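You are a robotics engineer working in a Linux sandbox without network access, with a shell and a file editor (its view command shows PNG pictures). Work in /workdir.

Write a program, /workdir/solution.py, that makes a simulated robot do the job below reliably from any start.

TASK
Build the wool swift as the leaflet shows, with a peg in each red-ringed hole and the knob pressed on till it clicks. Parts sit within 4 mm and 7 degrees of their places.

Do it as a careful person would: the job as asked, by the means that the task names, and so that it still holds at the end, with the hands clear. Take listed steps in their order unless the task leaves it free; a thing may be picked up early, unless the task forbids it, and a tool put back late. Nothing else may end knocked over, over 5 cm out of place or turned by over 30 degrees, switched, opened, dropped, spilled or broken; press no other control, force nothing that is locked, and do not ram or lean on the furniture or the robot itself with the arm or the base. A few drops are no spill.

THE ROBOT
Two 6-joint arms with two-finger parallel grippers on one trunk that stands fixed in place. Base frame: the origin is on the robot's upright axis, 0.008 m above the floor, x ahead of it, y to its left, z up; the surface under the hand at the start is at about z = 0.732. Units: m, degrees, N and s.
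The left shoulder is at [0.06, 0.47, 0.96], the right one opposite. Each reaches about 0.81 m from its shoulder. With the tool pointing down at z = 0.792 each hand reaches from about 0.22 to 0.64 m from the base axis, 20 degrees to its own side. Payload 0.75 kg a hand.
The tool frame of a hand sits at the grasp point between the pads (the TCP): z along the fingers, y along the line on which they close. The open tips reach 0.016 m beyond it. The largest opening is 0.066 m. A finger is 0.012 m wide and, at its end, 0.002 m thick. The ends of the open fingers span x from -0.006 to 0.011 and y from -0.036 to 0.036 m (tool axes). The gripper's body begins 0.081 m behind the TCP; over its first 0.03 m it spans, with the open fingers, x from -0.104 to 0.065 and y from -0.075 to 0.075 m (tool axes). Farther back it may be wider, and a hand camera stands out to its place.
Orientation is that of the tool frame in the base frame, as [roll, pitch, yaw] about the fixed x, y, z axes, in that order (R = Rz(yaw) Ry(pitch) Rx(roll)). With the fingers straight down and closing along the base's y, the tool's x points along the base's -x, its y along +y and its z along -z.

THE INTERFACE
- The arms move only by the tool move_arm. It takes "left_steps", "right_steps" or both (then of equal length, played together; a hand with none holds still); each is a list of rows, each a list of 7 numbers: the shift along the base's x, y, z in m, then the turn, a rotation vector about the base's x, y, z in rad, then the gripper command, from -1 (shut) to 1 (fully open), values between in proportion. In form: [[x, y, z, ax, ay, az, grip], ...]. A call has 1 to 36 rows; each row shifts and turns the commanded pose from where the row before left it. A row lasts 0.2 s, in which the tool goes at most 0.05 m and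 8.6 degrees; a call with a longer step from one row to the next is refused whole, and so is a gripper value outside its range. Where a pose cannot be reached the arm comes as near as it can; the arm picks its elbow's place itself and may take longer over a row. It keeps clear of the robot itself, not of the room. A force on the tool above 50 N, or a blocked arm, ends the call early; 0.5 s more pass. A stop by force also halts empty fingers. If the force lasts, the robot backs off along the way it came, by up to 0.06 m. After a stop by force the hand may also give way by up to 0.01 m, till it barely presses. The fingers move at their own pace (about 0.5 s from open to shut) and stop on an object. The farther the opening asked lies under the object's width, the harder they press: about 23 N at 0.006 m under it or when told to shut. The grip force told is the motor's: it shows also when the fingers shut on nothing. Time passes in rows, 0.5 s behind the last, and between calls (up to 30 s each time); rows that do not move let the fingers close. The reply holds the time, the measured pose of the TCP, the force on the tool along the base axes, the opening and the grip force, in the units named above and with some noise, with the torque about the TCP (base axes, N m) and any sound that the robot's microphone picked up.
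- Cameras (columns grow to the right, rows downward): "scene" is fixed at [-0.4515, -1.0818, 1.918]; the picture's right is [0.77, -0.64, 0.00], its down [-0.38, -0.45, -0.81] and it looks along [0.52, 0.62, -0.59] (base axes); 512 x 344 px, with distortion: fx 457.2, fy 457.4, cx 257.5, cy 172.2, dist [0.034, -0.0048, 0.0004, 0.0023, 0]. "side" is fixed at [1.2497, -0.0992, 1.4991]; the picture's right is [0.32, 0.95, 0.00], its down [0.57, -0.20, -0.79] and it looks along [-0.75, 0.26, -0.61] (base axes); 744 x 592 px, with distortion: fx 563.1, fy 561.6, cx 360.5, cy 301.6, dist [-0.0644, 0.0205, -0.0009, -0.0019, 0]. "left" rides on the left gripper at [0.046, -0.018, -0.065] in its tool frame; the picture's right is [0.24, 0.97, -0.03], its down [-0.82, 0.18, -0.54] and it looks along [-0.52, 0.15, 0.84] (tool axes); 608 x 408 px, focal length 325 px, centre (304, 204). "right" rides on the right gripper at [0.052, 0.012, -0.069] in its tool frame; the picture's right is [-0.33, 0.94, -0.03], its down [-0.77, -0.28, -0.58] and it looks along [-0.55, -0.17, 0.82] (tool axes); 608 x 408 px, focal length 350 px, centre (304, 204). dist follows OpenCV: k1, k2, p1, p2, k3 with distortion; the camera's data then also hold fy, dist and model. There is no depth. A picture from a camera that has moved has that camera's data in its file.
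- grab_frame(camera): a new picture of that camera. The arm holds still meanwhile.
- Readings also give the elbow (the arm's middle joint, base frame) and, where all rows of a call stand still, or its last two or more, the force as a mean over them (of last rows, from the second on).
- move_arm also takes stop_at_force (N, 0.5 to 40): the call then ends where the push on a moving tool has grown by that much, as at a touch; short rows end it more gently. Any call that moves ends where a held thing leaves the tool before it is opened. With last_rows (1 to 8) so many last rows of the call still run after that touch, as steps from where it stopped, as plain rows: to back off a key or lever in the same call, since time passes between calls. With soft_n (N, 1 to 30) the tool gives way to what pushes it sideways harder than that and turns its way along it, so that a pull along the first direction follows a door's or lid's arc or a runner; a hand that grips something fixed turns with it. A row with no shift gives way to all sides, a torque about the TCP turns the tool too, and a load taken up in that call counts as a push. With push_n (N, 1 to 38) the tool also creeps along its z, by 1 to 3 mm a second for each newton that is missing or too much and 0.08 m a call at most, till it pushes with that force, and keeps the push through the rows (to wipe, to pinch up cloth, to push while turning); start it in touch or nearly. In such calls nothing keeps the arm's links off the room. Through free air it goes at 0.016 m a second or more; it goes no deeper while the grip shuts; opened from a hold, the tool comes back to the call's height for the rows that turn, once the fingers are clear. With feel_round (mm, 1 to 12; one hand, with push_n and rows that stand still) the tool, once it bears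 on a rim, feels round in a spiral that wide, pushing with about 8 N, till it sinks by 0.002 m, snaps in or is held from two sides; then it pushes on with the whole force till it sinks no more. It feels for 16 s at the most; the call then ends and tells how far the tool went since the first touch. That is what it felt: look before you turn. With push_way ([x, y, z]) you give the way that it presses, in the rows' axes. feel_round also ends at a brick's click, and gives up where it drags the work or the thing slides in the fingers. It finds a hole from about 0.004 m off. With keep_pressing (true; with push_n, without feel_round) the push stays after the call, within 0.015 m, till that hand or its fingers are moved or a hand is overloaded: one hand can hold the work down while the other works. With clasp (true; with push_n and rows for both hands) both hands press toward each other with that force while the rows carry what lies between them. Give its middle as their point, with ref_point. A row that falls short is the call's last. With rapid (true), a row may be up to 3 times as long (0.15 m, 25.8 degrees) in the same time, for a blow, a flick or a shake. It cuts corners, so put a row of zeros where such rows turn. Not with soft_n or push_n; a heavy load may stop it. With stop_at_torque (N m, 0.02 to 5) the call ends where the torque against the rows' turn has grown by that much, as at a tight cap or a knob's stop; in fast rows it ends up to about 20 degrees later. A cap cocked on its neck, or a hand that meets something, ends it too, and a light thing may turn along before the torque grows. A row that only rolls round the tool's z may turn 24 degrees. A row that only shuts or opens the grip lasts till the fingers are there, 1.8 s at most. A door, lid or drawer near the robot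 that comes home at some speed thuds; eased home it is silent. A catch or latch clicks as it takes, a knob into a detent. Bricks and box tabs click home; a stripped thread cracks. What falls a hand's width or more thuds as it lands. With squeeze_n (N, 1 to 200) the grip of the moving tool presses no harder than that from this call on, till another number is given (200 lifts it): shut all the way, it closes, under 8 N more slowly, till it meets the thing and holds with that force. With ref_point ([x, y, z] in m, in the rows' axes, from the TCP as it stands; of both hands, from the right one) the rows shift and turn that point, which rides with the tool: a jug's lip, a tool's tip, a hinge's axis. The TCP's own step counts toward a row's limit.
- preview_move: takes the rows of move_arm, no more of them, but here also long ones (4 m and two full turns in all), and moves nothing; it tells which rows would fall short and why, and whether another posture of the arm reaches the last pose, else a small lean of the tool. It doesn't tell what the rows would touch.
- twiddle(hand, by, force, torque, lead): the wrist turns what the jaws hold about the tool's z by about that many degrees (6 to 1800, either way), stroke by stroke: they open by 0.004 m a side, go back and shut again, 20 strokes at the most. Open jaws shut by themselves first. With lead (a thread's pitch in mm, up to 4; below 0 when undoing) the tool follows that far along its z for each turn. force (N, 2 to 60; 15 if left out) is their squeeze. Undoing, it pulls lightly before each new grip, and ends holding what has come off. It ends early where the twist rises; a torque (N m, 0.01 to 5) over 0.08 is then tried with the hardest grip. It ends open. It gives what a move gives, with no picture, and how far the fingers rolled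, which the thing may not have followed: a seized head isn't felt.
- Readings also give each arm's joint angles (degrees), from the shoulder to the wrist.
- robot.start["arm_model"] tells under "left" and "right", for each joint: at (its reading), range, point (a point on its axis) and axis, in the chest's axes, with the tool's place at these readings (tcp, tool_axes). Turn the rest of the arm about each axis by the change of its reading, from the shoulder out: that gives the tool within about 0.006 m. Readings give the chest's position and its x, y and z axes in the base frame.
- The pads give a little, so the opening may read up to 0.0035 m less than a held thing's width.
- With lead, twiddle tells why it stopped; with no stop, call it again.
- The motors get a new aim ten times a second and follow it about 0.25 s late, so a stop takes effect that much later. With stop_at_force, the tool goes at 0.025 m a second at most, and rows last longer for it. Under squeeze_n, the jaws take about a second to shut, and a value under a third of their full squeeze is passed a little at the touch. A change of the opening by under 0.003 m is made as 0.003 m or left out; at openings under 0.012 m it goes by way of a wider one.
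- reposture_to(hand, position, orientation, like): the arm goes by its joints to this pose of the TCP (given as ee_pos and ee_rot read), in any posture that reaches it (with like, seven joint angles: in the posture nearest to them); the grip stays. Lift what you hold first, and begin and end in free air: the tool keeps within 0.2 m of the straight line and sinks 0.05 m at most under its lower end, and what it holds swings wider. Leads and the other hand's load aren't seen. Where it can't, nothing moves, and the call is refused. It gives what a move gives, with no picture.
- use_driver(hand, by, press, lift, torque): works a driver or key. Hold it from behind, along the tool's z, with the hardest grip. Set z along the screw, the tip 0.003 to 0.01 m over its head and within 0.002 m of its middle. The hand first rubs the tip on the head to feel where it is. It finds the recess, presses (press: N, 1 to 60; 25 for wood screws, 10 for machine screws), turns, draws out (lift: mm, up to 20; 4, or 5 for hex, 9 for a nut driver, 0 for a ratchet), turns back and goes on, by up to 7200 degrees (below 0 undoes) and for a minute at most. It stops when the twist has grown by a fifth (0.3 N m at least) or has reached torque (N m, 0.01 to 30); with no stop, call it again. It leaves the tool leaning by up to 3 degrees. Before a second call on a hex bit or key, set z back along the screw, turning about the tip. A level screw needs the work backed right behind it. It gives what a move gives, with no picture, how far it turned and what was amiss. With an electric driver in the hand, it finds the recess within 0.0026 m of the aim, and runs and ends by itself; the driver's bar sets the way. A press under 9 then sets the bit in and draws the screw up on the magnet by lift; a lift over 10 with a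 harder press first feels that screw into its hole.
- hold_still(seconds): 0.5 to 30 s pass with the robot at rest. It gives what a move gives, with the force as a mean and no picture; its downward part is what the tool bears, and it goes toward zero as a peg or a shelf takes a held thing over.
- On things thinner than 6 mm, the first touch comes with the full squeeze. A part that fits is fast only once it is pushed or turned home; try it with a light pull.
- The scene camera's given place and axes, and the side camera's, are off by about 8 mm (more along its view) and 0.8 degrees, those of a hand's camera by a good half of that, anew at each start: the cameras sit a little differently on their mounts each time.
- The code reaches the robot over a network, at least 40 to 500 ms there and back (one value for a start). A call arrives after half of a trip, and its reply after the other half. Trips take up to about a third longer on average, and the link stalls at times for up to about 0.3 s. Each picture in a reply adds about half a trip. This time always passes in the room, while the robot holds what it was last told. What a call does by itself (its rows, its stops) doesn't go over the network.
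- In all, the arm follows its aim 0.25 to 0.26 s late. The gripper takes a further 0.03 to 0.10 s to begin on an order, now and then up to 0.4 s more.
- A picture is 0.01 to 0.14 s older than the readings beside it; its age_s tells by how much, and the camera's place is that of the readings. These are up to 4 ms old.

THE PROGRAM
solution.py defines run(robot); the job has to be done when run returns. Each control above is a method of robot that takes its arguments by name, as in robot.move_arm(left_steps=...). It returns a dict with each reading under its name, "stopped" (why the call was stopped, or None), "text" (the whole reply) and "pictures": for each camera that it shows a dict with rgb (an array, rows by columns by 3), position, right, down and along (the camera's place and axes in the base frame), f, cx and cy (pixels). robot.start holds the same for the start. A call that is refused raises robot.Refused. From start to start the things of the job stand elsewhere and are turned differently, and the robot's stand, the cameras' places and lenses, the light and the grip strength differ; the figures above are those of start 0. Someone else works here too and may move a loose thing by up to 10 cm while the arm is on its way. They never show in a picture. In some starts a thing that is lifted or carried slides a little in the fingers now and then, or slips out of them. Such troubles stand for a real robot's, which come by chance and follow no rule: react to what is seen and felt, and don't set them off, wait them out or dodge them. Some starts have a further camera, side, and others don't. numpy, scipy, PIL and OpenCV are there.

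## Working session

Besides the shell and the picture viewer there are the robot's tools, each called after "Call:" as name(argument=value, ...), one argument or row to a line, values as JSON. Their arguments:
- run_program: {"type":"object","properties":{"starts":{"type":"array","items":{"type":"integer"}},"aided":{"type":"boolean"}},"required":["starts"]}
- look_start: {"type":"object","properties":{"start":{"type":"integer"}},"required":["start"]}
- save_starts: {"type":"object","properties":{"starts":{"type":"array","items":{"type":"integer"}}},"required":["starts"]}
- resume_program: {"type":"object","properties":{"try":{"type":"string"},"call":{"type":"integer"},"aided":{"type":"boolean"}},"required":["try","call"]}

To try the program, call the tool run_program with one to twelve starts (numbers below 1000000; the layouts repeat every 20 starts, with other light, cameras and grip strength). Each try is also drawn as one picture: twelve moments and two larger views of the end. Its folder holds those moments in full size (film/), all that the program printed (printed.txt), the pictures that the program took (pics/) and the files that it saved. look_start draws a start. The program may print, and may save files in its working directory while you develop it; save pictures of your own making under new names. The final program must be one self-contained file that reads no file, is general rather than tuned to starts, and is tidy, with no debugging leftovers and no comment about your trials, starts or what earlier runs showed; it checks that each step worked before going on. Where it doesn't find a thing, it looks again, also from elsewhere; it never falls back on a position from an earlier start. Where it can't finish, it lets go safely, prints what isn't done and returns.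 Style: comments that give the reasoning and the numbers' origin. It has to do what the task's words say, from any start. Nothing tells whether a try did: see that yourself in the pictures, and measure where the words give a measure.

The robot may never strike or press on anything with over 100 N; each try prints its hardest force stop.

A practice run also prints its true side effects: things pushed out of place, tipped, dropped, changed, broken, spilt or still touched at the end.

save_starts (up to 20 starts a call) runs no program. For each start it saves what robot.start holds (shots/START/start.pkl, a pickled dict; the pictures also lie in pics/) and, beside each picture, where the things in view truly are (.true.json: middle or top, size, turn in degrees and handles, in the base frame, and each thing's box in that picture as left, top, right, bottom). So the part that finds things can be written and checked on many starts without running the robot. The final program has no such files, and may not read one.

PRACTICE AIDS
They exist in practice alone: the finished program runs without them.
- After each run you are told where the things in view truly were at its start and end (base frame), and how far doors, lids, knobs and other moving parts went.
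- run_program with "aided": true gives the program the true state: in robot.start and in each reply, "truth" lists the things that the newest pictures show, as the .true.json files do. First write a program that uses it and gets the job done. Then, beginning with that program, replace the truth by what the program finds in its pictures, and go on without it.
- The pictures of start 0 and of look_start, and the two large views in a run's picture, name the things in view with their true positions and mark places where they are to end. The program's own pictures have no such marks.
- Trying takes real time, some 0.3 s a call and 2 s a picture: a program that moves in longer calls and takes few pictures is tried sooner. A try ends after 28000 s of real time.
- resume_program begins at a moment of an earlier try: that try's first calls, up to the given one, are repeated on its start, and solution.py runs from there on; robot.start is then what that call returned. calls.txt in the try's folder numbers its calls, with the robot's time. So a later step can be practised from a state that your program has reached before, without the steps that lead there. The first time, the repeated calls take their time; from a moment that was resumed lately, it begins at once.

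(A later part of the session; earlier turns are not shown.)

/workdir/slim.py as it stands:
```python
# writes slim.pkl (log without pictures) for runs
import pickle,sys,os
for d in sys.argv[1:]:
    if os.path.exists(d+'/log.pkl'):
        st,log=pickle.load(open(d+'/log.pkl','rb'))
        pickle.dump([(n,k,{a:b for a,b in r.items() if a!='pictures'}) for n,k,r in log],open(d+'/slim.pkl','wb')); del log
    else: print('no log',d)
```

Call:
run_program(
  starts=[120,122,123,125,127,128,129,130,131,133,136,137],
  aided=true,
)

```text
start 120: the program ran to its end; ended at 1777 s after 1145 calls; force stops 0; side effects: none; picture: runs/025_start120/film.png
truly, at the start (base frame, m): swift foot middle [0.421, -0.043, 0.753], turned -8.0 degrees; cross foot middle [0.384, 0.237, 0.753], turned 170.0 degrees; steel spindle middle [0.339, -0.23, 0.774], turned 174.0 degrees; nylon bush middle [0.373, -0.31, 0.749], turned -36.0 degrees; swift arm middle [0.35, 0.335, 0.751], turned -161.0 degrees; swift arm middle [0.366, 0.427, 0.751], turned -162.0 degrees; skein peg middle [0.456, -0.244, 0.794], turned -178.0 degrees; skein peg middle [0.532, -0.237, 0.794], turned 43.0 degrees; skein peg middle [0.462, -0.31, 0.794], turned -59.0 degrees; skein peg middle [0.538, -0.304, 0.794], turned 146.0 degrees; red knob middle [0.577, -0.16, 0.753], turned 172.0 degrees; green work board middle [0.389, 0.02, 0.747], turned -85.0 degrees; green shorts middle [0.679, 0.167, 0.764], its own corners (two of the hem, then the upper outer ends) [[0.731, 0.132, 0.733], [0.701, 0.239, 0.733], [0.722, 0.258, 0.757], [0.774, 0.133, 0.736]], the middle of its top edge [0.68, 0.253, 0.777], 20% lying open
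truly, at the end (base frame, m): swift foot middle [0.376, 0.117, 0.753], turned -110.0 degrees; cross foot middle [0.376, 0.117, 0.753], turned -20.0 degrees; steel spindle middle [0.376, 0.116, 0.778], turned -116.0 degrees; nylon bush middle [0.376, 0.116, 0.772], turned 59.0 degrees; swift arm middle [0.376, 0.116, 0.789], turned 114.0 degrees; swift arm middle [0.376, 0.116, 0.789], turned -157.0 degrees; skein peg middle [0.476, 0.158, 0.838], turned -52.0 degrees; skein peg middle [0.421, 0.018, 0.838], turned 142.0 degrees; skein peg middle [0.331, 0.215, 0.838], turned -115.0 degrees; skein peg middle [0.276, 0.074, 0.838], turned 105.0 degrees; red knob middle [0.376, 0.116, 0.813], turned -114.0 degrees
The cross foot slipped out of the fingers.
The cross foot slipped out of the fingers.
The swift is built.

start 122: the program ran to its end; ended at 1142 s after 743 calls; force stops 0; side effects: none; picture: runs/025_start122/film.png
truly, at the start (base frame, m): swift foot middle [0.355, 0.055, 0.768], turned 168.0 degrees; cross foot middle [0.458, 0.347, 0.768], turned 171.0 degrees; steel spindle middle [0.318, -0.099, 0.79], turned -156.0 degrees; nylon bush middle [0.474, -0.288, 0.764], turned -100.0 degrees; swift arm middle [0.45, 0.453, 0.766], turned 0.0 degrees; swift arm middle [0.489, 0.576, 0.757], turned 179.0 degrees; skein peg middle [0.456, -0.137, 0.81], turned 135.0 degrees; skein peg middle [0.533, -0.136, 0.81], turned -111.0 degrees; skein peg middle [0.457, -0.204, 0.81], turned -53.0 degrees; skein peg middle [0.533, -0.203, 0.81], turned 119.0 degrees; red knob middle [0.422, -0.101, 0.769], turned -46.0 degrees; green work board middle [0.411, 0.132, 0.763], turned -90.0 degrees
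truly, at the end (base frame, m): swift foot middle [0.359, 0.08, 0.768], turned 70.0 degrees; cross foot middle [0.359, 0.08, 0.768], turned 160.0 degrees; steel spindle middle [0.36, 0.08, 0.794], turned 170.0 degrees; nylon bush middle [0.359, 0.08, 0.788], turned -114.0 degrees; swift arm middle [0.36, 0.08, 0.805], turned -68.0 degrees; swift arm middle [0.36, 0.08, 0.805], turned 21.0 degrees; skein peg middle [0.461, 0.119, 0.853], turned -165.0 degrees; skein peg middle [0.4, -0.021, 0.854], turned -94.0 degrees; skein peg middle [0.32, 0.181, 0.854], turned -70.0 degrees; skein peg middle [0.26, 0.042, 0.855], turned 88.0 degrees; red knob middle [0.36, 0.08, 0.828], turned 94.0 degrees; green work board middle [0.411, 0.132, 0.763], turned -90.0 degrees
The swift is built.

start 123: the program ran to its end; ended at 1272 s after 751 calls; force stops 0; side effects: none; picture: runs/025_start123/film.png
truly, at the start (base frame, m): swift foot middle [0.563, 0.009, 0.755], turned 145.0 degrees; cross foot middle [0.499, 0.272, 0.755], turned -175.0 degrees; steel spindle middle [0.379, -0.213, 0.777], turned 147.0 degrees; nylon bush middle [0.495, -0.376, 0.751], turned 51.0 degrees; swift arm middle [0.488, 0.319, 0.753], turned -174.0 degrees; swift arm middle [0.508, 0.469, 0.751], turned 172.0 degrees; skein peg middle [0.519, -0.24, 0.797], turned 158.0 degrees; skein peg middle [0.596, -0.243, 0.797], turned 77.0 degrees; skein peg middle [0.517, -0.308, 0.797], turned 49.0 degrees; skein peg middle [0.594, -0.31, 0.797], turned 68.0 degrees; red knob middle [0.424, -0.122, 0.756], turned 52.0 degrees; green work board middle [0.483, 0.032, 0.749], turned -92.0 degrees
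truly, at the end (base frame, m): swift foot middle [0.418, 0.057, 0.755], turned 71.0 degrees; cross foot middle [0.418, 0.058, 0.755], turned 160.0 degrees; steel spindle middle [0.418, 0.058, 0.781], turned 114.0 degrees; nylon bush middle [0.418, 0.058, 0.775], turned 47.0 degrees; swift arm middle [0.418, 0.057, 0.792], turned 112.0 degrees; swift arm middle [0.418, 0.057, 0.792], turned 23.0 degrees; skein peg middle [0.519, 0.099, 0.842], turned -119.0 degrees; skein peg middle [0.459, -0.044, 0.842], turned 97.0 degrees; skein peg middle [0.376, 0.158, 0.842], turned 44.0 degrees; skein peg middle [0.317, 0.015, 0.842], turned 28.0 degrees; red knob middle [0.418, 0.057, 0.816], turned 14.0 degrees
The swift is built.

start 125: the program ran to its end; ended at 1161 s after 723 calls; force stops 0; side effects: none; picture: runs/025_start125/film.png
truly, at the start (base frame, m): swift foot middle [0.526, 0.096, 0.765], turned -13.0 degrees; cross foot middle [0.482, 0.346, 0.765], turned 11.0 degrees; steel spindle middle [0.395, -0.188, 0.786], turned -29.0 degrees; nylon bush middle [0.452, -0.14, 0.761], turned -161.0 degrees; swift arm middle [0.483, 0.499, 0.753], turned -179.0 degrees; swift arm middle [0.506, 0.41, 0.763], turned -169.0 degrees; skein peg middle [0.508, -0.214, 0.806], turned 41.0 degrees; skein peg middle [0.584, -0.216, 0.806], turned -99.0 degrees; skein peg middle [0.507, -0.281, 0.806], turned 174.0 degrees; skein peg middle [0.582, -0.283, 0.806], turned -140.0 degrees; red knob middle [0.38, -0.103, 0.765], turned -138.0 degrees; brown pizza box lid flap middle [0.34, -0.158, 0.67], turned to -0.0 degrees (shut 90.0, open 0.0); green work board middle [0.472, 0.052, 0.759], turned -91.0 degrees
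truly, at the end (base frame, m): swift foot middle [0.474, 0.026, 0.765], turned -129.0 degrees; cross foot middle [0.473, 0.025, 0.765], turned -39.0 degrees; steel spindle middle [0.473, 0.024, 0.79], turned 25.0 degrees; nylon bush middle [0.473, 0.024, 0.784], turned -123.0 degrees; swift arm middle [0.473, 0.023, 0.801], turned -89.0 degrees; swift arm middle [0.472, 0.023, 0.801], turned -179.0 degrees; skein peg middle [0.365, 0.022, 0.849], turned 137.0 degrees; skein peg middle [0.474, -0.084, 0.85], turned -86.0 degrees; skein peg middle [0.471, 0.13, 0.85], turned 149.0 degrees; skein peg middle [0.579, 0.024, 0.85], turned -163.0 degrees; red knob middle [0.472, 0.022, 0.824], turned -81.0 degrees; brown pizza box lid flap middle [0.34, -0.158, 0.67], turned to -0.0 degrees (shut 90.0, open 0.0)
truly, parts that move: brown pizza box lid flap turns from 90 (shut) to 0 (open) degrees: -0 at the start, -0 to -0 on the way, -0 at the end; brown pizza box right lid wing turns from 90 (shut) to 0 (open) degrees: 0 at the start, 0 to 0 on the way, 0 at the end
The swift is built.

start 127: the program ran to its end; ended at 1828 s after 1031 calls; force stops 0; side effects: none; picture: runs/025_start127/film.png
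truly, at the start (base frame, m): swift foot middle [0.341, 0.111, 0.76], turned -132.0 degrees; cross foot middle [0.416, 0.254, 0.76], turned 179.0 degrees; steel spindle middle [0.399, -0.211, 0.782], turned -4.0 degrees; nylon bush middle [0.46, -0.356, 0.757], turned 39.0 degrees; swift arm middle [0.417, 0.308, 0.759], turned -176.0 degrees; swift arm middle [0.49, 0.432, 0.757], turned 172.0 degrees; skein peg middle [0.496, -0.251, 0.801], turned 154.0 degrees; skein peg middle [0.571, -0.246, 0.801], turned -86.0 degrees; skein peg middle [0.5, -0.316, 0.801], turned -86.0 degrees; skein peg middle [0.575, -0.311, 0.801], turned -32.0 degrees; red knob middle [0.319, -0.131, 0.761], turned 56.0 degrees; green work board middle [0.437, 0.008, 0.755], turned -86.0 degrees
truly, at the end (base frame, m): swift foot middle [0.475, -0.04, 0.76], turned -130.0 degrees; cross foot middle [0.475, -0.04, 0.76], turned -40.0 degrees; steel spindle middle [0.475, -0.041, 0.785], turned 57.0 degrees; nylon bush middle [0.474, -0.041, 0.779], turned 2.0 degrees; swift arm middle [0.475, -0.041, 0.796], turned -91.0 degrees; swift arm middle [0.475, -0.041, 0.796], turned 178.0 degrees; skein peg middle [0.473, -0.147, 0.844], turned -31.0 degrees; skein peg middle [0.581, -0.045, 0.844], turned -100.0 degrees; skein peg middle [0.477, 0.065, 0.844], turned -169.0 degrees; skein peg middle [0.369, -0.037, 0.844], turned -13.0 degrees; red knob middle [0.475, -0.041, 0.819], turned 12.0 degrees
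The swift is built.

start 128: the program ran to its end; ended at 1036 s after 674 calls; force stops 0; side effects: none; picture: runs/025_start128/film.png
truly, at the start (base frame, m): swift foot middle [0.478, -0.116, 0.766], turned -142.0 degrees; cross foot middle [0.521, 0.15, 0.766], turned -172.0 degrees; steel spindle middle [0.434, -0.296, 0.789], turned 9.0 degrees; nylon bush middle [0.517, -0.262, 0.762], turned 125.0 degrees; swift arm middle [0.537, 0.334, 0.764], turned -4.0 degrees; swift arm middle [0.536, 0.219, 0.764], turned -178.0 degrees; skein peg middle [0.552, -0.354, 0.81], turned 116.0 degrees; skein peg middle [0.632, -0.358, 0.81], turned -31.0 degrees; skein peg middle [0.549, -0.423, 0.81], turned -108.0 degrees; skein peg middle [0.628, -0.428, 0.81], turned -153.0 degrees; red knob middle [0.494, -0.483, 0.767], turned -65.0 degrees; green work board middle [0.522, -0.072, 0.76], turned -93.0 degrees
truly, at the end (base frame, m): swift foot middle [0.454, -0.037, 0.766], turned -130.0 degrees; cross foot middle [0.454, -0.037, 0.766], turned 140.0 degrees; steel spindle middle [0.454, -0.036, 0.793], turned 83.0 degrees; nylon bush middle [0.454, -0.036, 0.786], turned -172.0 degrees; swift arm middle [0.455, -0.035, 0.804], turned -89.0 degrees; swift arm middle [0.455, -0.035, 0.804], turned -179.0 degrees; skein peg middle [0.342, -0.037, 0.855], turned 166.0 degrees; skein peg middle [0.456, -0.148, 0.855], turned -44.0 degrees; skein peg middle [0.453, 0.078, 0.855], turned -117.0 degrees; skein peg middle [0.568, -0.033, 0.855], turned -162.0 degrees; red knob middle [0.455, -0.035, 0.829], turned -29.0 degrees; green work board middle [0.522, -0.072, 0.76], turned -93.0 degrees
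The swift is built.

start 129: the program ran to its end; ended at 1093 s after 741 calls; force stops 0; side effects: none; picture: runs/025_start129/film.png
truly, at the start (base frame, m): swift foot middle [0.595, 0.136, 0.759], turned 32.0 degrees; cross foot middle [0.544, 0.267, 0.759], turned -5.0 degrees; steel spindle middle [0.457, -0.237, 0.781], turned -116.0 degrees; nylon bush middle [0.676, -0.125, 0.756], turned 159.0 degrees; swift arm middle [0.539, 0.401, 0.758], turned -1.0 degrees; swift arm middle [0.564, 0.341, 0.758], turned 176.0 degrees; skein peg middle [0.554, -0.242, 0.8], turned -101.0 degrees; skein peg middle [0.657, -0.239, 0.801], turned 132.0 degrees; skein peg middle [0.58, -0.303, 0.801], turned -91.0 degrees; skein peg middle [0.655, -0.305, 0.801], turned -91.0 degrees; red knob middle [0.527, -0.33, 0.76], turned -18.0 degrees; green work board middle [0.545, 0.03, 0.754], turned -91.0 degrees
truly, at the end (base frame, m): swift foot middle [0.471, -0.002, 0.759], turned 49.0 degrees; cross foot middle [0.47, -0.002, 0.759], turned -41.0 degrees; steel spindle middle [0.471, -0.002, 0.785], turned -53.0 degrees; nylon bush middle [0.471, -0.001, 0.778], turned 162.0 degrees; swift arm middle [0.471, -0.001, 0.796], turned -90.0 degrees; swift arm middle [0.471, -0.001, 0.796], turned 180.0 degrees; skein peg middle [0.471, 0.106, 0.844], turned 5.0 degrees; skein peg middle [0.47, -0.109, 0.844], turned 126.0 degrees; skein peg middle [0.364, -0.001, 0.844], turned -22.0 degrees; skein peg middle [0.578, -0.001, 0.844], turned -90.0 degrees; red knob middle [0.471, -0.001, 0.819], turned -13.0 degrees
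The swift is built.

start 130: the program ran to its end; ended at 952 s after 623 calls; force stops 0; side effects: none; picture: runs/025_start130/film.png
truly, at the start (base frame, m): swift foot middle [0.501, 0.102, 0.759], turned -136.0 degrees; cross foot middle [0.414, 0.36, 0.759], turned -13.0 degrees; steel spindle middle [0.39, -0.109, 0.78], turned 86.0 degrees; nylon bush middle [0.529, -0.063, 0.755], turned -177.0 degrees; swift arm middle [0.412, 0.428, 0.757], turned 175.0 degrees; swift arm middle [0.391, 0.515, 0.757], turned -175.0 degrees; skein peg middle [0.504, -0.121, 0.799], turned -60.0 degrees; skein peg middle [0.577, -0.114, 0.799], turned 106.0 degrees; skein peg middle [0.51, -0.186, 0.799], turned -134.0 degrees; skein peg middle [0.573, -0.206, 0.798], turned 35.0 degrees; red knob middle [0.578, -0.311, 0.75], turned 177.0 degrees; green work board middle [0.436, 0.133, 0.753], turned -84.0 degrees; green shorts middle [0.73, 0.266, 0.77], its own corners (two of the hem, then the upper outer ends) [[0.782, 0.232, 0.74], [0.751, 0.339, 0.74], [0.772, 0.358, 0.764], [0.825, 0.234, 0.743]], the middle of its top edge [0.729, 0.352, 0.784], 20% lying open; yellow long-sleeved top middle [0.755, -0.029, 0.767], its own corners (two of the hem, then the upper outer ends) [[0.729, -0.113, 0.74], [0.672, 0.023, 0.742], [0.739, 0.065, 0.749], [0.775, -0.024, 0.742]], the middle of its top edge [0.791, 0.002, 0.762], 17% lying open
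truly, at the end (base frame, m): swift foot middle [0.4, 0.064, 0.759], turned 70.0 degrees; cross foot middle [0.401, 0.064, 0.759], turned -20.0 degrees; steel spindle middle [0.401, 0.065, 0.783], turned 145.0 degrees; nylon bush middle [0.4, 0.065, 0.777], turned -71.0 degrees; swift arm middle [0.401, 0.065, 0.794], turned 110.0 degrees; swift arm middle [0.401, 0.065, 0.794], turned 20.0 degrees; skein peg middle [0.5, 0.101, 0.842], turned -12.0 degrees; skein peg middle [0.437, -0.033, 0.842], turned 87.0 degrees; skein peg middle [0.364, 0.163, 0.842], turned -137.0 degrees; skein peg middle [0.302, 0.029, 0.842], turned 44.0 degrees; red knob middle [0.401, 0.065, 0.817], turned -177.0 degrees; green work board middle [0.436, 0.133, 0.753], turned -84.0 degrees
The swift is built.

start 131: the program ran to its end; ended at 1134 s after 770 calls; force stops 0; side effects: none; picture: runs/025_start131/film.png
truly, at the start (base frame, m): swift foot middle [0.484, 0.023, 0.763], turned -112.0 degrees; cross foot middle [0.378, 0.357, 0.763], turned -177.0 degrees; steel spindle middle [0.325, -0.114, 0.783], turned 49.0 degrees; nylon bush middle [0.543, -0.06, 0.759], turned -49.0 degrees; swift arm middle [0.378, 0.412, 0.761], turned 179.0 degrees; swift arm middle [0.346, 0.579, 0.758], turned 50.0 degrees; skein peg middle [0.437, -0.13, 0.803], turned -86.0 degrees; skein peg middle [0.511, -0.125, 0.803], turned 23.0 degrees; skein peg middle [0.441, -0.195, 0.803], turned -71.0 degrees; skein peg middle [0.515, -0.19, 0.803], turned 155.0 degrees; red knob middle [0.29, -0.039, 0.763], turned 24.0 degrees; green work board middle [0.379, 0.126, 0.757], turned -86.0 degrees
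truly, at the end (base frame, m): swift foot middle [0.401, 0.064, 0.763], turned -120.0 degrees; cross foot middle [0.4, 0.064, 0.763], turned 150.0 degrees; steel spindle middle [0.401, 0.063, 0.787], turned 115.0 degrees; nylon bush middle [0.401, 0.063, 0.781], turned 61.0 degrees; swift arm middle [0.401, 0.062, 0.798], turned 103.0 degrees; swift arm middle [0.401, 0.062, 0.798], turned 13.0 degrees; skein peg middle [0.299, 0.038, 0.845], turned -104.0 degrees; skein peg middle [0.425, -0.04, 0.845], turned 41.0 degrees; skein peg middle [0.376, 0.164, 0.845], turned -93.0 degrees; skein peg middle [0.503, 0.086, 0.845], turned 114.0 degrees; red knob middle [0.401, 0.061, 0.821], turned 99.0 degrees; green work board middle [0.379, 0.126, 0.757], turned -86.0 degrees; green shorts middle [0.673, 0.265, 0.774], its own corners (two of the hem, then the upper outer ends) [[0.724, 0.229, 0.743], [0.697, 0.337, 0.744], [0.719, 0.355, 0.768], [0.767, 0.229, 0.747]], the middle of its top edge [0.676, 0.351, 0.788], 20% lying open
The swift is built.

start 133: the program ran to its end; ended at 1049 s after 657 calls; force stops 0; side effects: none; picture: runs/025_start133/film.png
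truly, at the start (base frame, m): swift foot middle [0.424, 0.102, 0.757], turned -1.0 degrees; cross foot middle [0.466, 0.363, 0.757], turned -10.0 degrees; steel spindle middle [0.421, -0.128, 0.78], turned 35.0 degrees; nylon bush middle [0.613, -0.003, 0.753], turned -148.0 degrees; swift arm middle [0.505, 0.429, 0.755], turned 0.0 degrees; swift arm middle [0.516, 0.565, 0.755], turned 162.0 degrees; skein peg middle [0.515, -0.162, 0.8], turned -122.0 degrees; skein peg middle [0.621, -0.153, 0.801], turned -71.0 degrees; skein peg middle [0.541, -0.223, 0.801], turned -20.0 degrees; skein peg middle [0.621, -0.223, 0.801], turned 52.0 degrees; red knob middle [0.533, -0.095, 0.758], turned -80.0 degrees; green work board middle [0.496, 0.127, 0.751], turned -90.0 degrees
truly, at the end (base frame, m): swift foot middle [0.428, 0.044, 0.757], turned -110.0 degrees; cross foot middle [0.427, 0.044, 0.757], turned 160.0 degrees; steel spindle middle [0.428, 0.045, 0.784], turned 103.0 degrees; nylon bush middle [0.427, 0.045, 0.777], turned 159.0 degrees; swift arm middle [0.428, 0.046, 0.795], turned -66.0 degrees; swift arm middle [0.428, 0.047, 0.795], turned 24.0 degrees; skein peg middle [0.532, 0.092, 0.846], turned -155.0 degrees; skein peg middle [0.473, -0.058, 0.846], turned -78.0 degrees; skein peg middle [0.383, 0.15, 0.846], turned -35.0 degrees; skein peg middle [0.325, 0.001, 0.847], turned 14.0 degrees; red knob middle [0.428, 0.047, 0.82], turned -6.0 degrees; green work board middle [0.496, 0.127, 0.751], turned -90.0 degrees
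The swift is built.

start 136: the program ran to its end; ended at 1686 s after 742 calls; force stops 0; side effects: none; picture: runs/025_start136/film.png
truly, at the start (base frame, m): swift foot middle [0.462, -0.069, 0.764], turned 73.0 degrees; cross foot middle [0.493, 0.144, 0.764], turned -16.0 degrees; steel spindle middle [0.386, -0.334, 0.785], turned 82.0 degrees; nylon bush middle [0.32, -0.388, 0.76], turned -118.0 degrees; swift arm middle [0.5, 0.216, 0.762], turned -8.0 degrees; swift arm middle [0.607, 0.323, 0.758], turned -9.0 degrees; skein peg middle [0.497, -0.37, 0.805], turned -137.0 degrees; skein peg middle [0.572, -0.378, 0.805], turned 23.0 degrees; skein peg middle [0.489, -0.436, 0.805], turned 29.0 degrees; skein peg middle [0.565, -0.444, 0.805], turned 27.0 degrees; red knob middle [0.492, -0.54, 0.755], turned -165.0 degrees; green work board middle [0.483, -0.1, 0.758], turned -96.0 degrees
truly, at the end (base frame, m): swift foot middle [0.414, -0.03, 0.764], turned 85.0 degrees; cross foot middle [0.414, -0.03, 0.764], turned -3.0 degrees; steel spindle middle [0.413, -0.03, 0.789], turned 120.0 degrees; nylon bush middle [0.413, -0.03, 0.783], turned -114.0 degrees; swift arm middle [0.478, -0.038, 0.783], turned -94.0 degrees; swift arm middle [0.58, 0.278, 0.762], turned -23.0 degrees; skein peg middle [0.496, -0.37, 0.805], turned -137.0 degrees; skein peg middle [0.572, -0.378, 0.805], turned 23.0 degrees; skein peg middle [0.489, -0.436, 0.805], turned 29.0 degrees; skein peg middle [0.565, -0.444, 0.805], turned 27.0 degrees; red knob middle [0.492, -0.54, 0.755], turned -165.0 degrees; green work board middle [0.483, -0.1, 0.758], turned -96.0 degrees
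The light arm slipped out of the fingers.
The dark arm slipped out of the fingers.
Not mounted: foot, cross foot, spindle, bush, light arm, dark arm, knob, peg 1, peg 2, peg 3, peg 4.

start 137: the program ran to its end; ended at 1184 s after 701 calls; force stops 0; side effects: none; picture: runs/025_start137/film.png
truly, at the start (base frame, m): swift foot middle [0.462, 0.069, 0.771], turned 42.0 degrees; cross foot middle [0.444, 0.252, 0.771], turned -177.0 degrees; steel spindle middle [0.29, -0.268, 0.793], turned 48.0 degrees; nylon bush middle [0.278, -0.15, 0.767], turned 66.0 degrees; swift arm middle [0.394, 0.442, 0.759], turned 1.0 degrees; swift arm middle [0.495, 0.358, 0.769], turned 170.0 degrees; skein peg middle [0.43, -0.284, 0.814], turned 101.0 degrees; skein peg middle [0.508, -0.285, 0.814], turned -174.0 degrees; skein peg middle [0.429, -0.353, 0.814], turned -135.0 degrees; skein peg middle [0.507, -0.354, 0.814], turned -2.0 degrees; red knob middle [0.364, -0.409, 0.771], turned -50.0 degrees; green work board middle [0.39, -0.01, 0.765], turned -91.0 degrees; folded blue top middle [0.696, -0.438, 0.787]; yellow long-sleeved top middle [0.683, -0.19, 0.779], its own corners (two of the hem, then the upper outer ends) [[0.648, -0.27, 0.751], [0.608, -0.128, 0.753], [0.679, -0.094, 0.76], [0.704, -0.187, 0.753]], the middle of its top edge [0.723, -0.163, 0.773], 17% lying open; folded blue top middle [0.705, -0.439, 0.762]
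truly, at the end (base frame, m): swift foot middle [0.434, -0.042, 0.771], turned 60.0 degrees; cross foot middle [0.434, -0.042, 0.771], turned 150.0 degrees; steel spindle middle [0.434, -0.042, 0.797], turned 21.0 degrees; nylon bush middle [0.434, -0.042, 0.791], turned 54.0 degrees; swift arm middle [0.434, -0.042, 0.808], turned -80.0 degrees; swift arm middle [0.434, -0.042, 0.808], turned 10.0 degrees; skein peg middle [0.325, -0.061, 0.859], turned 134.0 degrees; skein peg middle [0.454, -0.151, 0.859], turned -133.0 degrees; skein peg middle [0.414, 0.067, 0.859], turned -139.0 degrees; skein peg middle [0.542, -0.023, 0.859], turned -19.0 degrees; red knob middle [0.434, -0.042, 0.832], turned -104.0 degrees; green work board middle [0.39, -0.01, 0.765], turned -91.0 degrees; folded blue top middle [0.696, -0.438, 0.787]
The swift is built.
```

```bash
cd /workdir && export OMP_NUM_THREADS=1 && python slim.py runs/025* >/dev/null 2>&1; for d in runs/025*; do echo "== $d"; grep -h -e SETBACK -e REPLY -e DROPPED $d/trace.txt | cut -c1-150 | head -30; done; cat tr.py
```

```text
== runs/025_start120
[70] SETBACK the foot has moved
[130] REPLY move_arm stopped in row 4 (left hand): the held thing left the tool; the commanded pose is now the measured one ['stopped in row 4 (left h
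[130] SETBACK the left arm did not get there: stopped in row 4 (left hand): the held thing left the tool; the commanded pose is now the measured one
[131] DROPPED cross foot
[163] REPLY move_arm stopped in row 11 (left hand): the held thing left the tool; the commanded pose is now the measured one ['stopped in row 11 (left
[163] SETBACK the left arm did not get there: stopped in row 11 (left hand): the held thing left the tool; the commanded pose is now the measured one
[164] DROPPED cross foot
[203] SETBACK the cross foot or its seat cannot be made out
[563] REPLY move_arm None ['heard: snap']
[675] SETBACK the peg 1 does not go in
[805] SETBACK the peg 1 does not go in
== runs/025_start122
[437] REPLY move_arm None ['heard: snap']
== runs/025_start123
[313] SETBACK the knob has moved
[381] REPLY move_arm None ['heard: snap']
[498] SETBACK the peg 1 does not go in
== runs/025_start125
[444] REPLY move_arm None ['heard: snap']
[585] SETBACK there is no place to look from
== runs/025_start127
[203] SETBACK the right arm has no free way
[392] REPLY move_arm None ['heard: snap']
[674] REPLY move_arm None ['heard: thud']
[680] SETBACK the peg 3 is not seen in its seat
== runs/025_start128
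[350] REPLY move_arm None ['heard: snap']
[506] SETBACK there is no place to look from
== runs/025_start129
[440] REPLY move_arm None ['heard: snap']
== runs/025_start130
[364] REPLY move_arm None ['heard: snap']
== runs/025_start131
[370] REPLY move_arm None ['heard: snap']
[503] SETBACK the peg 1 does not go in
== runs/025_start133
[173] SETBACK no grip takes the bush to its seat
[376] REPLY move_arm None ['heard: snap']
== runs/025_start136
[243] REPLY move_arm stopped in row 7 (left hand): the held thing left the tool; the commanded pose is now the measured one ['stopped in row 7 (left h
[243] SETBACK the left arm did not get there: stopped in row 7 (left hand): the held thing left the tool; the commanded pose is now the measured one
[244] DROPPED light arm
[311] REPLY move_arm stopped in row 7 (left hand): the held thing left the tool; the commanded pose is now the measured one ['stopped in row 7 (left h
[311] SETBACK the left arm did not get there: stopped in row 7 (left hand): the held thing left the tool; the commanded pose is now the measured one
[312] DROPPED dark arm
[372] SETBACK the dark arm is nowhere to be seen
[449] SETBACK the dark arm or its seat cannot be made out
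[526] SETBACK the dark arm or its seat cannot be made out
[602] SETBACK the light arm is not seen between the fingers
[619] SETBACK the light arm is not seen between the fingers
[643] SETBACK the light arm or its seat cannot be made out
[692] SETBACK no grip takes the foot to its seat
[698] SETBACK no grip takes the foot to its seat
[704] SETBACK no grip takes the foot to its seat
[710] SETBACK no grip takes the foot to its seat
[716] SETBACK no grip takes the foot to its seat
[722] SETBACK no grip takes the foot to its seat
[728] SETBACK no grip takes the foot to its seat
[734] SETBACK no grip takes the foot to its seat
[740] SETBACK no grip takes the foot to its seat
== runs/025_start137
[231] SETBACK the light arm has moved
[405] REPLY move_arm None ['heard: snap']
[547] SETBACK there is no place to look from
# tr.py run lo hi [names] [x]: readings and truth by call (x: truth only)
import pickle,numpy as np,sys,os
run,lo,hi=sys.argv[1],int(sys.argv[2]),int(sys.argv[3]); names=sys.argv[4].split(',') if len(sys.argv)>4 else ['peg']; moves=len(sys.argv)<6
if not os.path.exists(f'runs/{run}/slim.pkl'): os.system(f'python slim.py runs/{run}')
log=pickle.load(open(f'runs/{run}/slim.pkl','rb')); last=None
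for i in range(lo,min(hi,len(log))):
    n,k,r=log[i]
    t=[(x['name'][-3:],*[round(c*1000) for c in x['centre']],x.get('tilt'),int(x.get('yaw',0))) for x in r.get('truth') or [] if any(m in x['name'] for m in names)]
    s=' '.join(str(x).replace(' ','').replace("'",'') for x in t if x not in (last or [])); last=t
    if n=='grab_frame' or not moves:
        if s: print(i,n[0],s)
    else:
        h='left' if 'left_steps' in k else 'right'; q=np.array(k[h+'_steps'])
        print(i,h[0],len(q),*(q[:,:3].sum(0)*1000).round(1),'g',round(q[-1,6],1),'->',*(np.array(r[h+'_ee_pos'])*1000).round(1),'F',*np.round(r[h+'_contact_force']).astype(int),'gap',r[h+'_finger_gap'],r[h+'_finger_force'],r.get('heard') or '',s)
```

View /workdir/runs/025_start136/film.png

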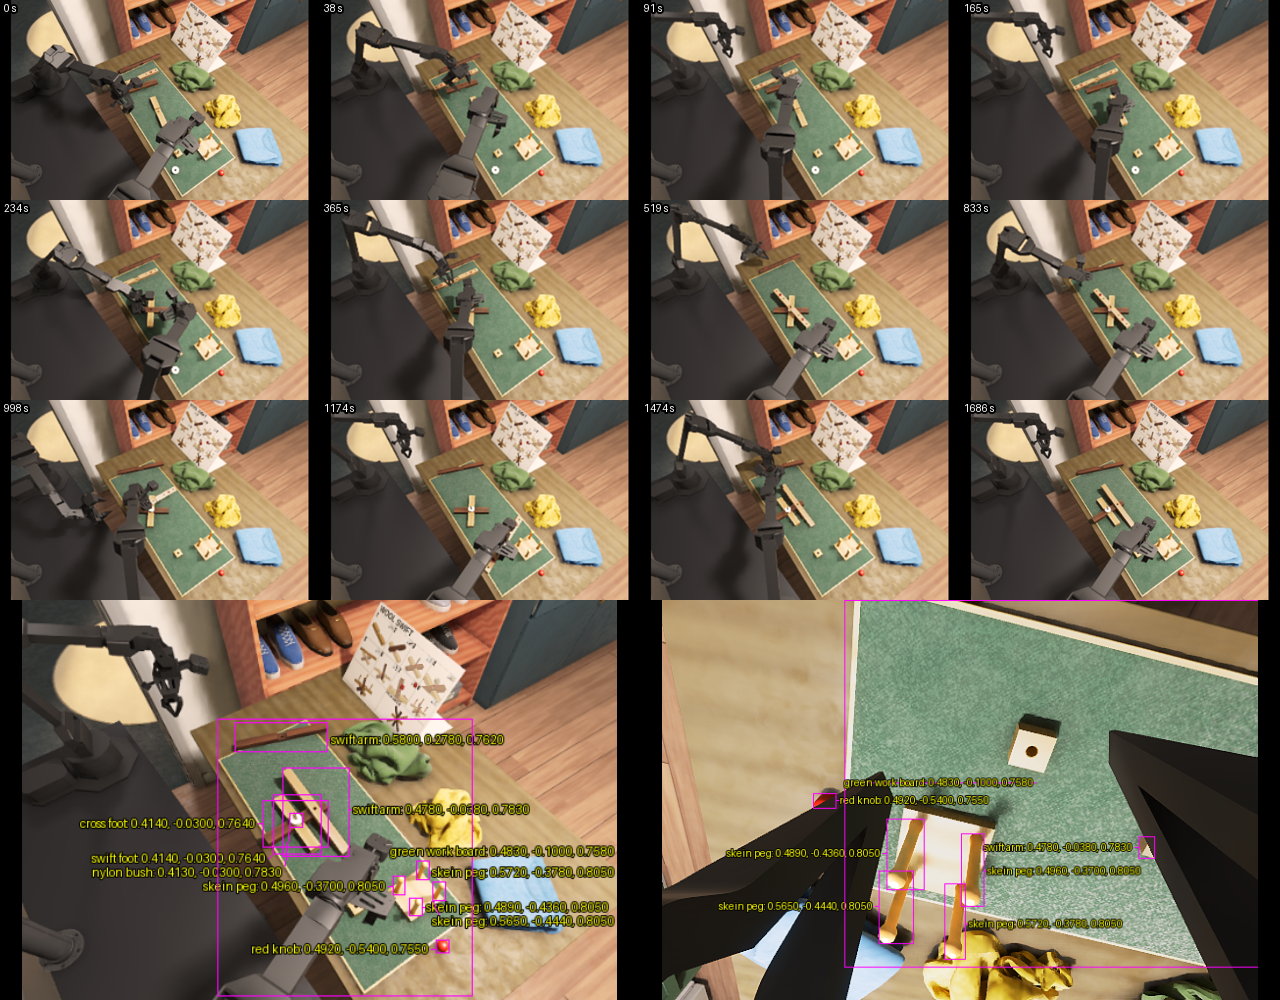

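```bash
cd /workdir && export OMP_NUM_THREADS=1 && awk -F'[][]' '$2>=290 && $2<=452' runs/025_start136/trace.txt | grep -v " sink " | cut -c1-190 | head -90; python tr.py 025_start136 290 330 arm x
```

```text
[292] refit cross foot support 0.48 moved [-0.274  0.243  0.432] tilt 0.495 doubt 0.345 #57
[292] refit spindle support 0.258 moved [ 0.5  1.7 -0.2] tilt 0.742 doubt 0.468 #58
[292] refit light arm support 0.399 moved [0.422 0.875 0.592] tilt 0.356 doubt 0.218 #59
[292] seated? light arm [ 1.035 -0.001  0.592] tilt 0.356 turn 0.101
[293]    move miss [-1.5 -3.4  0.1]
[296]    move miss [1.6 0.1 1.5]
[297] refit dark arm support 0.578 moved [-0.415  0.01   0.647] tilt 28.211 doubt 0.14 #60
[297] seated? dark arm [177.2 355.  -40.2] tilt 28.211 turn 8.972
[297] plan dark arm cost 4.102
[297] grip dark arm left at [40.3  0.  13.5] lean -30.0 play 7.0 take [  6.2  40.1 101.   74.2  29.1 117.8]
[298]    move miss [ 4.9  0.9 -3.5]
[300]    move miss [-1.9  2.2  1.9]
[301] refit dark arm support 0.449 moved [-0.074 -0.637 -0.015] tilt 27.702 doubt 0.432 #61
[301] refit dark arm support 0.553 moved [0.148 0.555 0.134] tilt 27.891 doubt 0.109 #62
[308] refit dark arm support 0.459 moved [ 0.212  0.308 -0.018] tilt 28.361 doubt 0.383 #63
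[308] refit dark arm support 0.537 moved [-0.169 -0.244 -0.051] tilt 27.658 doubt 0.092 #64
[308] take miss [-0.563 -0.554 -0.648]
[309] gap 28.3 28.559
[310] put [  65.7   55.3   54.7  -33.5   63.5 -100.9]
[311] REPLY move_arm stopped in row 7 (left hand): the held thing left the tool; the commanded pose is now the measured one ['stopped in row 7 (left hand): the held thing left the tool; the 
[311] SETBACK the left arm did not get there: stopped in row 7 (left hand): the held thing left the tool; the commanded pose is now the measured one
[312] DROPPED dark arm
[313]    move miss [ 6.5 -2.5  6.5]
[314]    move miss [-1.4  1.6  2.8]
[317]    move miss [ 2.5 -0.9  1.7]
[318] refit dark arm support 0.01 moved [  2.  -12.8   3.7] tilt 26.138 doubt 0.464 #65
[319]    move miss [-0.5 -0.2 -2.6]
[321]    move miss [ 1.6 -0.7  1.4]
[323]    move miss [0.1 1.2 1.2]
[325]    move miss [-1.3 -0.1  0.2]
[327]    move miss [-0.1 -0.8 -1.4]
[328]    candidate dark arm [0.59  0.274 0.751] support 0.173 tilt 0.767 [182.6 134.  101. ] True
[328]    candidate dark arm [0.457 0.331 0.751] support 0.207 tilt 0.889 [168.4 124.4  91.3] True
[328]    candidate dark arm [0.458 0.333 0.742] support 0.207 tilt 0.897 [168.3 124.3  91.3] True
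[328]    candidate dark arm [0.59  0.276 0.742] support 0.174 tilt 0.774 [182.6 134.  101. ] True
[328]    candidate dark arm [0.591 0.279 0.754] support 0.174 tilt 0.833 [182.5 134.  101.2] True
[328]    candidate dark arm [0.459 0.335 0.754] support 0.208 tilt 0.995 [168.3 124.4  91.5] True
[328]    candidate dark arm [0.535 0.303 0.754] support 0.151 tilt 0.846 [176.9 129.3  97.5] True
[328]    candidate dark arm [0.588 0.272 0.754] support 0.174 tilt 0.701 [182.6 134.  101. ] True
[328]    candidate dark arm [0.456 0.328 0.754] support 0.207 tilt 0.784 [168.4 124.3  91.4] True
[328]    candidate dark arm [0.591 0.279 0.745] support 0.174 tilt 0.831 [182.5 134.1 101. ] True
[328]    candidate dark arm [0.459 0.335 0.745] support 0.207 tilt 0.989 [168.3 124.2  91.3] True
[328]    candidate dark arm [0.538 0.302 0.745] support 0.15 tilt 0.839 [177.2 129.2  97.1] True
[328]    candidate dark arm [0.588 0.272 0.745] support 0.174 tilt 0.705 [182.6 134.  101. ] True
[328]    candidate dark arm [0.456 0.328 0.745] support 0.207 tilt 0.787 [168.3 124.4  91.3] True
[329]    move miss [ 1.8 -2.4  2.9]
[331]    move miss [-0.1  2.2 -0.3]
[332] refit dark arm support 0.074 moved [-1.18   0.817 -0.433] tilt 1.335 doubt 0.436 #66
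[333]    move miss [-1.6  0.4  0.8]
[335]    move miss [ 0.507 -0.22  -0.753]
[336] refit dark arm support 0.164 moved [-0.114 -0.064  0.199] tilt 0.534 doubt 0.297 #67
[337]    move miss [-0.1  0.8 -1.2]
[339]    move miss [-0.1  0.   1.3]
[340] refit dark arm support 0.119 moved [-1.2  0.7 -0.1] tilt 1.012 doubt 0.459 #68
[341]    move miss [ 4.6 -0.6 -3.6]
[343]    move miss [2.2 4.3 1.7]
[345]    move miss [ 0.3 -1.8 -5. ]
[347]    move miss [ 2.5 -0.1 -1.2]
[349]    move miss [1.2 2.  1. ]
[351]    move miss [ 0.3  0.7 -1.8]
[353]    move miss [ 0.5 -1.7  2.2]
[355]    move miss [0.898 0.348 0.486]
[357]    move miss [1.4 0.1 2.5]
[359]    move miss [-2.4 -1.6 -6.3]
[361]    move miss [-0.   0.1 -7.2]
[363]    move miss [1.4 2.  3.1]
[365]    move miss [ 2.1 -0.7  2.4]
[367]    move miss [ 0.2 -3.9  5. ]
[368]    candidate dark arm [0.59  0.274 0.751] support 0.186 tilt 0.808 [186.  137.7 102.2] True
[368]    candidate dark arm [ 0.442 -0.036  0.772] support 0.166 tilt 9.43 [139.1 157.  135.4] False
[368]    candidate dark arm [0.592 0.281 0.757] support 0.184 tilt 0.868 [185.9 137.7 102.2] True
[368]    candidate dark arm [0.591 0.279 0.754] support 0.185 tilt 0.843 [185.9 137.8 102.1] True
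[368]    candidate dark arm [0.588 0.271 0.754] support 0.186 tilt 0.787 [186.1 137.8 102.2] True
[369]    move miss [0.3 0.3 1.4]
[371]    move miss [-0.3 -3.3  0.7]
[372] refit dark arm support 0.204 moved [ 0.18   0.112 -0.041] tilt 0.851 doubt 0.19 #69
[372] SETBACK the dark arm is nowhere to be seen
[375]    move miss [ 4.  -1.4  0.5]
[376]    move miss [ 3.2  2.6 -3.2]
[377]    move miss [-3.4  1.6 -1.9]
[379]    move miss [ 0.6  0.8 -1.3]
[380] refit dark arm support 0.016 moved [ -5.5 -12.5   2.5] tilt 26.906 doubt 0.432 #70
[381]    move miss [-1.8  0.  -3.5]
[383]    move miss [ 0.7 -1.5  2.3]
[385]    move miss [ 0.087  0.157 -0.574]
[387]    move miss [ 0.265  0.285 -1.07 ]
[389]    move miss [-1.5  0.3 -0.2]
[390]    candidate dark arm [0.59  0.274 0.751] support 0.172 tilt 0.789 [184.7 136.5 101. ] True
[390]    candidate dark arm [0.457 0.331 0.751] support 0.206 tilt 0.995 [175.3 127.4  92.3] True
[390]    candidate dark arm [0.458 0.333 0.742] support 0.207 tilt 1.003 [175.2 127.4  92.4] True
290 g (arm,432,-37,800,0,-90) (arm,607,323,758,27,-9)
308 m (arm,607,322,758,27,-8)
309 m (arm,610,322,790,27,-8)
310 m (arm,581,278,762,180,-23)
```

```bash
cd /workdir && cat src/50_part.py src/45_search.py
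```

```text
# ---------------------------------------------------------------- the kit

PAD = np.array([2.5, 0, 7]) * MM   # the middle of the fingers' pads in the tool frame
TURNS = np.array([pose(axes=rot_z(turn * DEG)) for turn in range(0, 360, 15)])


def grip_at(point, lean, bite=0.0):
    """The tool's pose in a part's frame: pads at a point or a bite short of it, leaning about the part's y."""
    return pose(point, rot_y(-lean) @ FINGERS_DOWN) @ pose(-PAD - bite * UP)


def resting(shape, axes, level):
    """The pose at which a shape, turned like this, rests on a level with its middle over the origin."""
    lowest = (shape.corners @ axes[2]).min()
    return pose([*-axes[:2] @ shape.middle, level - lowest], axes)


class Part:
    """A part of the kit. Its frame has z up as it sits in the swift, from the middle of its underside."""

    contrast = 1.0   # how plainly its edges show, against wood's

    def __init__(self, name, shape, width):
        self.name, self.shape = name, shape
        self.width = width                   # between the fingers
        self.girth, self.height = 2 * shape.high[1], shape.high[2]
        self.pose = None
        self.doubt = None                    # tells how uncertain the last look left the place of a point of it
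        self.holders = []                    # the poses at which the board has a holder for it
        self.riders = []                     # the parts that move with it once they are mounted
        self.mounted = False
        self.tries = 0                       # at mounting it
        self.takes = []                      # the tool poses that it has been reached for with

    @property
    def body(self):
        return self.shape, self.pose

    @property
    def middle(self):
        return apply(self.pose, self.shape.middle)

    def lookalikes(self):
        """The poses that only a close look tells from its supposed one."""
        return [self.pose]

    def withdrawn(self, tool, grip):
        """A tool pose moved back along the fingers till their tips are 24 mm clear of the part."""
        points = apply(inverse(grip), self.shape.skin)
        between = points[abs(points[:, 0] - PAD[0]) < 0.026]
        return tool @ pose((between[:, 2].min() - 0.04) * UP)


class Bar(Part):
    """A foot or an arm."""

    slant = 0.6   # the sine of how far from level the fingers may close on it

    def __init__(self, name, size, notch_up, scale, holes=()):
        self.make_shape = functools.partial(bar_shape, size, notch_up, scale, holes)
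        super().__init__(name, self.make_shape(), size[1] * scale * MM)

    def equivalents(self, frame):
        """The frames that put it at the very same place."""
        return frame @ TURNS[::len(TURNS) // 2]

    def attitudes(self):
        """How it may be laid down on the way to its seat."""
        return [np.eye(3)]

    def grips(self):
        """Costs and grips: as near the middle as the crossing bar lets the fingers be."""
        for beside, side, lean in itertools.product((16, 26, 45), (-1, 1), range(-40, 41, 10)):
            point = [side * (self.width / 2 + beside * MM), 0, self.height / 2 + 4 * MM]
            yield (beside / 30) ** 2 + (lean / 45) ** 2, grip_at(point, lean * DEG)

    def candidates(self, search, level, count, askew):
        """Likely poses on a level: flat, or askew, as when one side rests on the board's edge."""
        turns = np.arange(0, np.pi, 4.5 * MM / self.shape.high[0])
        return [frame for roll in ((-26, -13, 13, 26) if askew else (0,))
                for frame in search.lying(self.shape, resting(self.shape, rot_x(roll * DEG), level), turns, count)]

    def may_look(self, colour):
        """Wood is warm in colour or burnt out to white, never green."""
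        red, green, blue = colour
        return red > 0.97 * green and red > blue


class Round(Part):
    """A part from the lathe, with the heights in mm at which it may be gripped, the best first."""

    slant = 0.3
    profile, grip_heights, bores = [], [], ()

    def __init__(self, name, scale):
        self.radii, self.heights = np.transpose(self.profile) * scale * MM
        shape = turned_shape(self.profile, scale, self.bores)
        super().__init__(name, shape, 2 * self.radius_at(self.grip_heights[0] * MM))

    def radius_at(self, height):
        return np.interp(height, self.heights, self.radii)

    def equivalents(self, frame):
        level = bearing(frame[2, :2])   # the turn that makes y level
        return frame @ pose(axes=rot_z(level)) @ TURNS

    def attitudes(self):
        return [np.eye(3), rot_y(np.pi / 2)]

    def grips(self):
        """Costs and grips. A little lean shows the part's tip to the camera; tight spots take the fingertips."""
        leans = range(-60, 61, 5) if tilt_of(self.pose) < 30 * DEG else range(-180, 180, 5)
        for (rank, height), bite, lean in itertools.product(enumerate(self.grip_heights), (0, 5.5, 8.5), leans):
            cost = 0.2 * rank + 0.2 * bite + min(((lean - 15) / 45) ** 2, 3)
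            yield cost, grip_at(height * MM * UP, lean * DEG, bite * MM)

    def candidates(self, search, level, count, askew):
        """Likely poses on a level: upright, by its top or its sides, or askew: lying, perhaps with one end raised."""
        slender = self.height > 2 * self.width
        if askew:
            turns = np.arange(0, 2 * np.pi, 6 * MM / self.height)
            return [frame for tilt in ((75, 90, 105) if slender else (90,))
                    for frame in search.lying(self.shape, resting(self.shape, rot_y(tilt * DEG), level), turns, count)]
        ribs = [(self.radius_at(z), z) for z in self.height * np.array([0.38, 0.5, 0.62, 0.78, 0.92])]
        return (search.lying(self.shape, pose(level * UP), [0], count)
                + search.standing(pose(level * UP), ribs[:5 if slender else 3], count))


class Spindle(Round):
    profile, grip_heights = SPINDLE, [44]
    contrast = 0.75   # it mirrors the felt

    def may_look(self, colour):
        return min(colour) > 0.6 * max(colour) and 45 < min(colour) < 215


class Bush(Round):
    profile, grip_heights, bores = BUSH, [13.5, 8], (CENTRE_HOLE, CENTRE_HOLE)

    def may_look(self, colour):
        return min(colour) > 0.6 * max(colour)


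class Knob(Round):
    profile, grip_heights, bores = KNOB, [14, 9], (KNOB_HOLE,)

    def may_look(self, colour):
        """Red, or pink where it shines."""
        red, green, blue = colour
        return red > 1.12 * green and abs(green - blue) < 0.5 * (red - green)

    def lookalikes(self):
        """From afar it is a red ball, whether it stands, lies on its side or rests on its dome."""
        return [pose(self.middle, rot_z(turn * DEG) @ rot_y(tilt * DEG)) @ pose(-self.shape.middle)
                for tilt, step in ((0, 360), (90, 20), (125, 30), (155, 60), (180, 360)) for turn in range(0, 360, step)]


class Peg(Round):
    profile, grip_heights = PEG, [50, 62, 74]

    def may_look(self, colour):
        """Pale wood, which burns out to white where the light falls on it."""
        red, green, blue = colour
        return red > (1.0 if blue > 155 else 1.1) * blue and 0.58 * red < green < 1.04 * red

    def lookalikes(self):
        """One that has been put into its hole may have jumped and be stuck there aslant."""
        tilts = 14 * DEG * spokes(6) if self.takes and tilt_of(self.pose) < 7 * DEG else []
        return [self.pose] + [self.pose @ pose(7 * MM * UP, rot(tilt)) for tilt in tilts]


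# ---------------------------------------------------------------- finding things

CELL, LAYER = 1.5 * MM, 4 * MM   # the search's steps in plan and in height


class Search:
    """Where within a region some views may show a shape.

    The views are laid on a level plane. Edges at that very height fall together and add up; the felt's speckle and
    all that is higher or lower cancel out. An edge is a complex number whose angle is twice its normal's.
    """

    def __init__(self, views, corners):
        self.views, self.low, self.high = views, corners[:, :2].min(0), corners[:, :2].max(0)
        borders = ConvexHull(corners[:, :2]).equations
        self.inside = np.all(level_grid(self.low, self.high, CELL, 1) @ borders.T < 0, -1)
        self.level_edges = functools.cache(self.level_edges)

    def edges_by_view(self, height):
        """For each view: the window of the grid that it covers, the grid there, its edges and their weights."""
        whole = level_grid(self.low, self.high, CELL, height)
        for view in self.views:
            coarse = whole[::8, ::8]
            seen = np.argwhere(view.frames(view.project(coarse)) & (norm(coarse - view.eye) < 0.55))
            if len(seen) < 20 or not np.ptp(seen, axis=0).all():
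                continue
            window = tuple(slice(8 * first, 8 * last + 8) for first, last in zip(seen.min(0), seen.max(0)))
            grid = whole[window]
            tones = blur(view.from_above(view.tones, grid), 0.7)
            along_x, along_y = cv2.Sobel(tones, -1, 0, 1, scale=1 / 8), cv2.Sobel(tones, -1, 1, 0, scale=1 / 8)
            xx, yy, xy = [(a * b) @ np.ones(3, np.float32)
                          for a, b in ((along_x, along_x), (along_y, along_y), (along_x, along_y))]
            edges = (xx - yy + 2j * xy) / (xx + yy + 2 * cv2.blur(xx + yy, (15, 15)) + 6)
            ahead = (grid - view.eye) @ view.pose[:3, 2]
            weight = cv2.erode(view.from_above(view.unscreened, grid), np.ones((7, 7))) * (ahead > 0.03)
            yield view, window, grid, edges, weight / (1 + (ahead / 0.35) ** 4)

    def mean_map(self, layers):
        total = np.zeros(self.inside.shape, np.complex64)
        weights = np.full(self.inside.shape, 0.3, np.float32)   # what a single far view shows is not yet believed
        for window, values, weight in layers:
            total[window] += values * weight
            weights[window] += weight
        return total / weights

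    def level_edges(self, height):
        return self.mean_map((window, edges, weight) for _, window, _, edges, weight in self.edges_by_view(height))

    def lying(self, shape, rest, turns, count):
        """Likely poses of a shape that rests like this, turned by any of these angles, by its outline from above."""
        eye = apply(inverse(rest), [1e-3, 1e-3, 100])
        middles, spans = shape.outline(eye)
        points, spans = apply(rest, middles), unit(spans @ rest[:3, :3].T)
        level = (abs(spans[:, 2]) < 0.5) & ~shape.hides(middles + unit(eye) * 1.5 * MM, eye, -0.3 * MM)
        points, spans = points[level], spans[level]
        places, normals = points[:, :2] @ [1, 1j] / CELL, -(spans[:, :2] @ [1, 1j]) ** 2
        heights = np.rint(points[:, 2] / LAYER) * LAYER
        # Its four sides count alike, and the worst most, or any long straight edge would pass for a bar.
        sides = np.where(abs(spans[:, 0]) > abs(spans[:, 1]), points[:, 1] > 0, 2 + (points[:, 0] > 0))
        normals /= np.bincount(sides)[sides]
        rim = int(abs(places).max()) + 2
        layers = {height: [np.pad(part(self.level_edges(height)), rim) for part in (np.real, np.imag)]
                  for height in set(heights)}
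        rows, columns = self.inside.shape
        best, best_turn = np.zeros((2, rows, columns), np.float32)
        for turn in turns:
            scores = np.zeros((4, rows, columns), np.float32)
            for place, normal, height, side in zip(places * np.exp(1j * turn), normals * np.exp(2j * turn), heights, sides):
                x, y = rim + round(place.real), rim + round(place.imag)
                for layer, factor in zip(layers[height], (normal.real, normal.imag)):
                    cv2.scaleAdd(layer[x:x + rows, y:y + columns], factor, scores[side], scores[side])
            score = (scores.min(0) + scores.mean(0)) / 2
            best_turn[score > best] = turn
            best = np.maximum(best, score)
        return [pose(spot, rot_z(best_turn[cell])) @ rest for cell, spot in self.peaks(best, count)]

    def standing(self, rest, ribs, count):
        """Likely poses of an upright round shape, by its two sides at some (radius, height) ribs."""
        def sides(radius, height):
            for view, window, grid, edges, weight in self.edges_by_view(rest[2, 3] + height):
                across = unit(grid[..., :2] - view.eye[:2]) @ [[0, 1], [-1, 0]]
                response = (edges * (across @ [1, -1j]) ** 2).real.astype(np.float32)
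                cells = np.moveaxis(np.indices(response.shape), 0, -1)
                one, other = [sample(response, (cells + k * across * radius / CELL)[..., ::-1]) for k in (-1, 1)]
                yield window, (np.minimum(one, other) + (one + other) / 2) / 2, weight

        score = np.mean([self.mean_map(sides(*rib)).real for rib in ribs], 0)
        return [shifted(rest, spot) for _, spot in self.peaks(score, count)]

    def peaks(self, score, count):
        cells = np.argwhere((score == cv2.dilate(score, np.ones((11, 11)))) & (score > 0) & self.inside)
        for cell in cells[np.argsort(-score[tuple(cells.T)])[:count]]:
            yield tuple(cell), np.r_[self.low + cell * CELL, 0]
```

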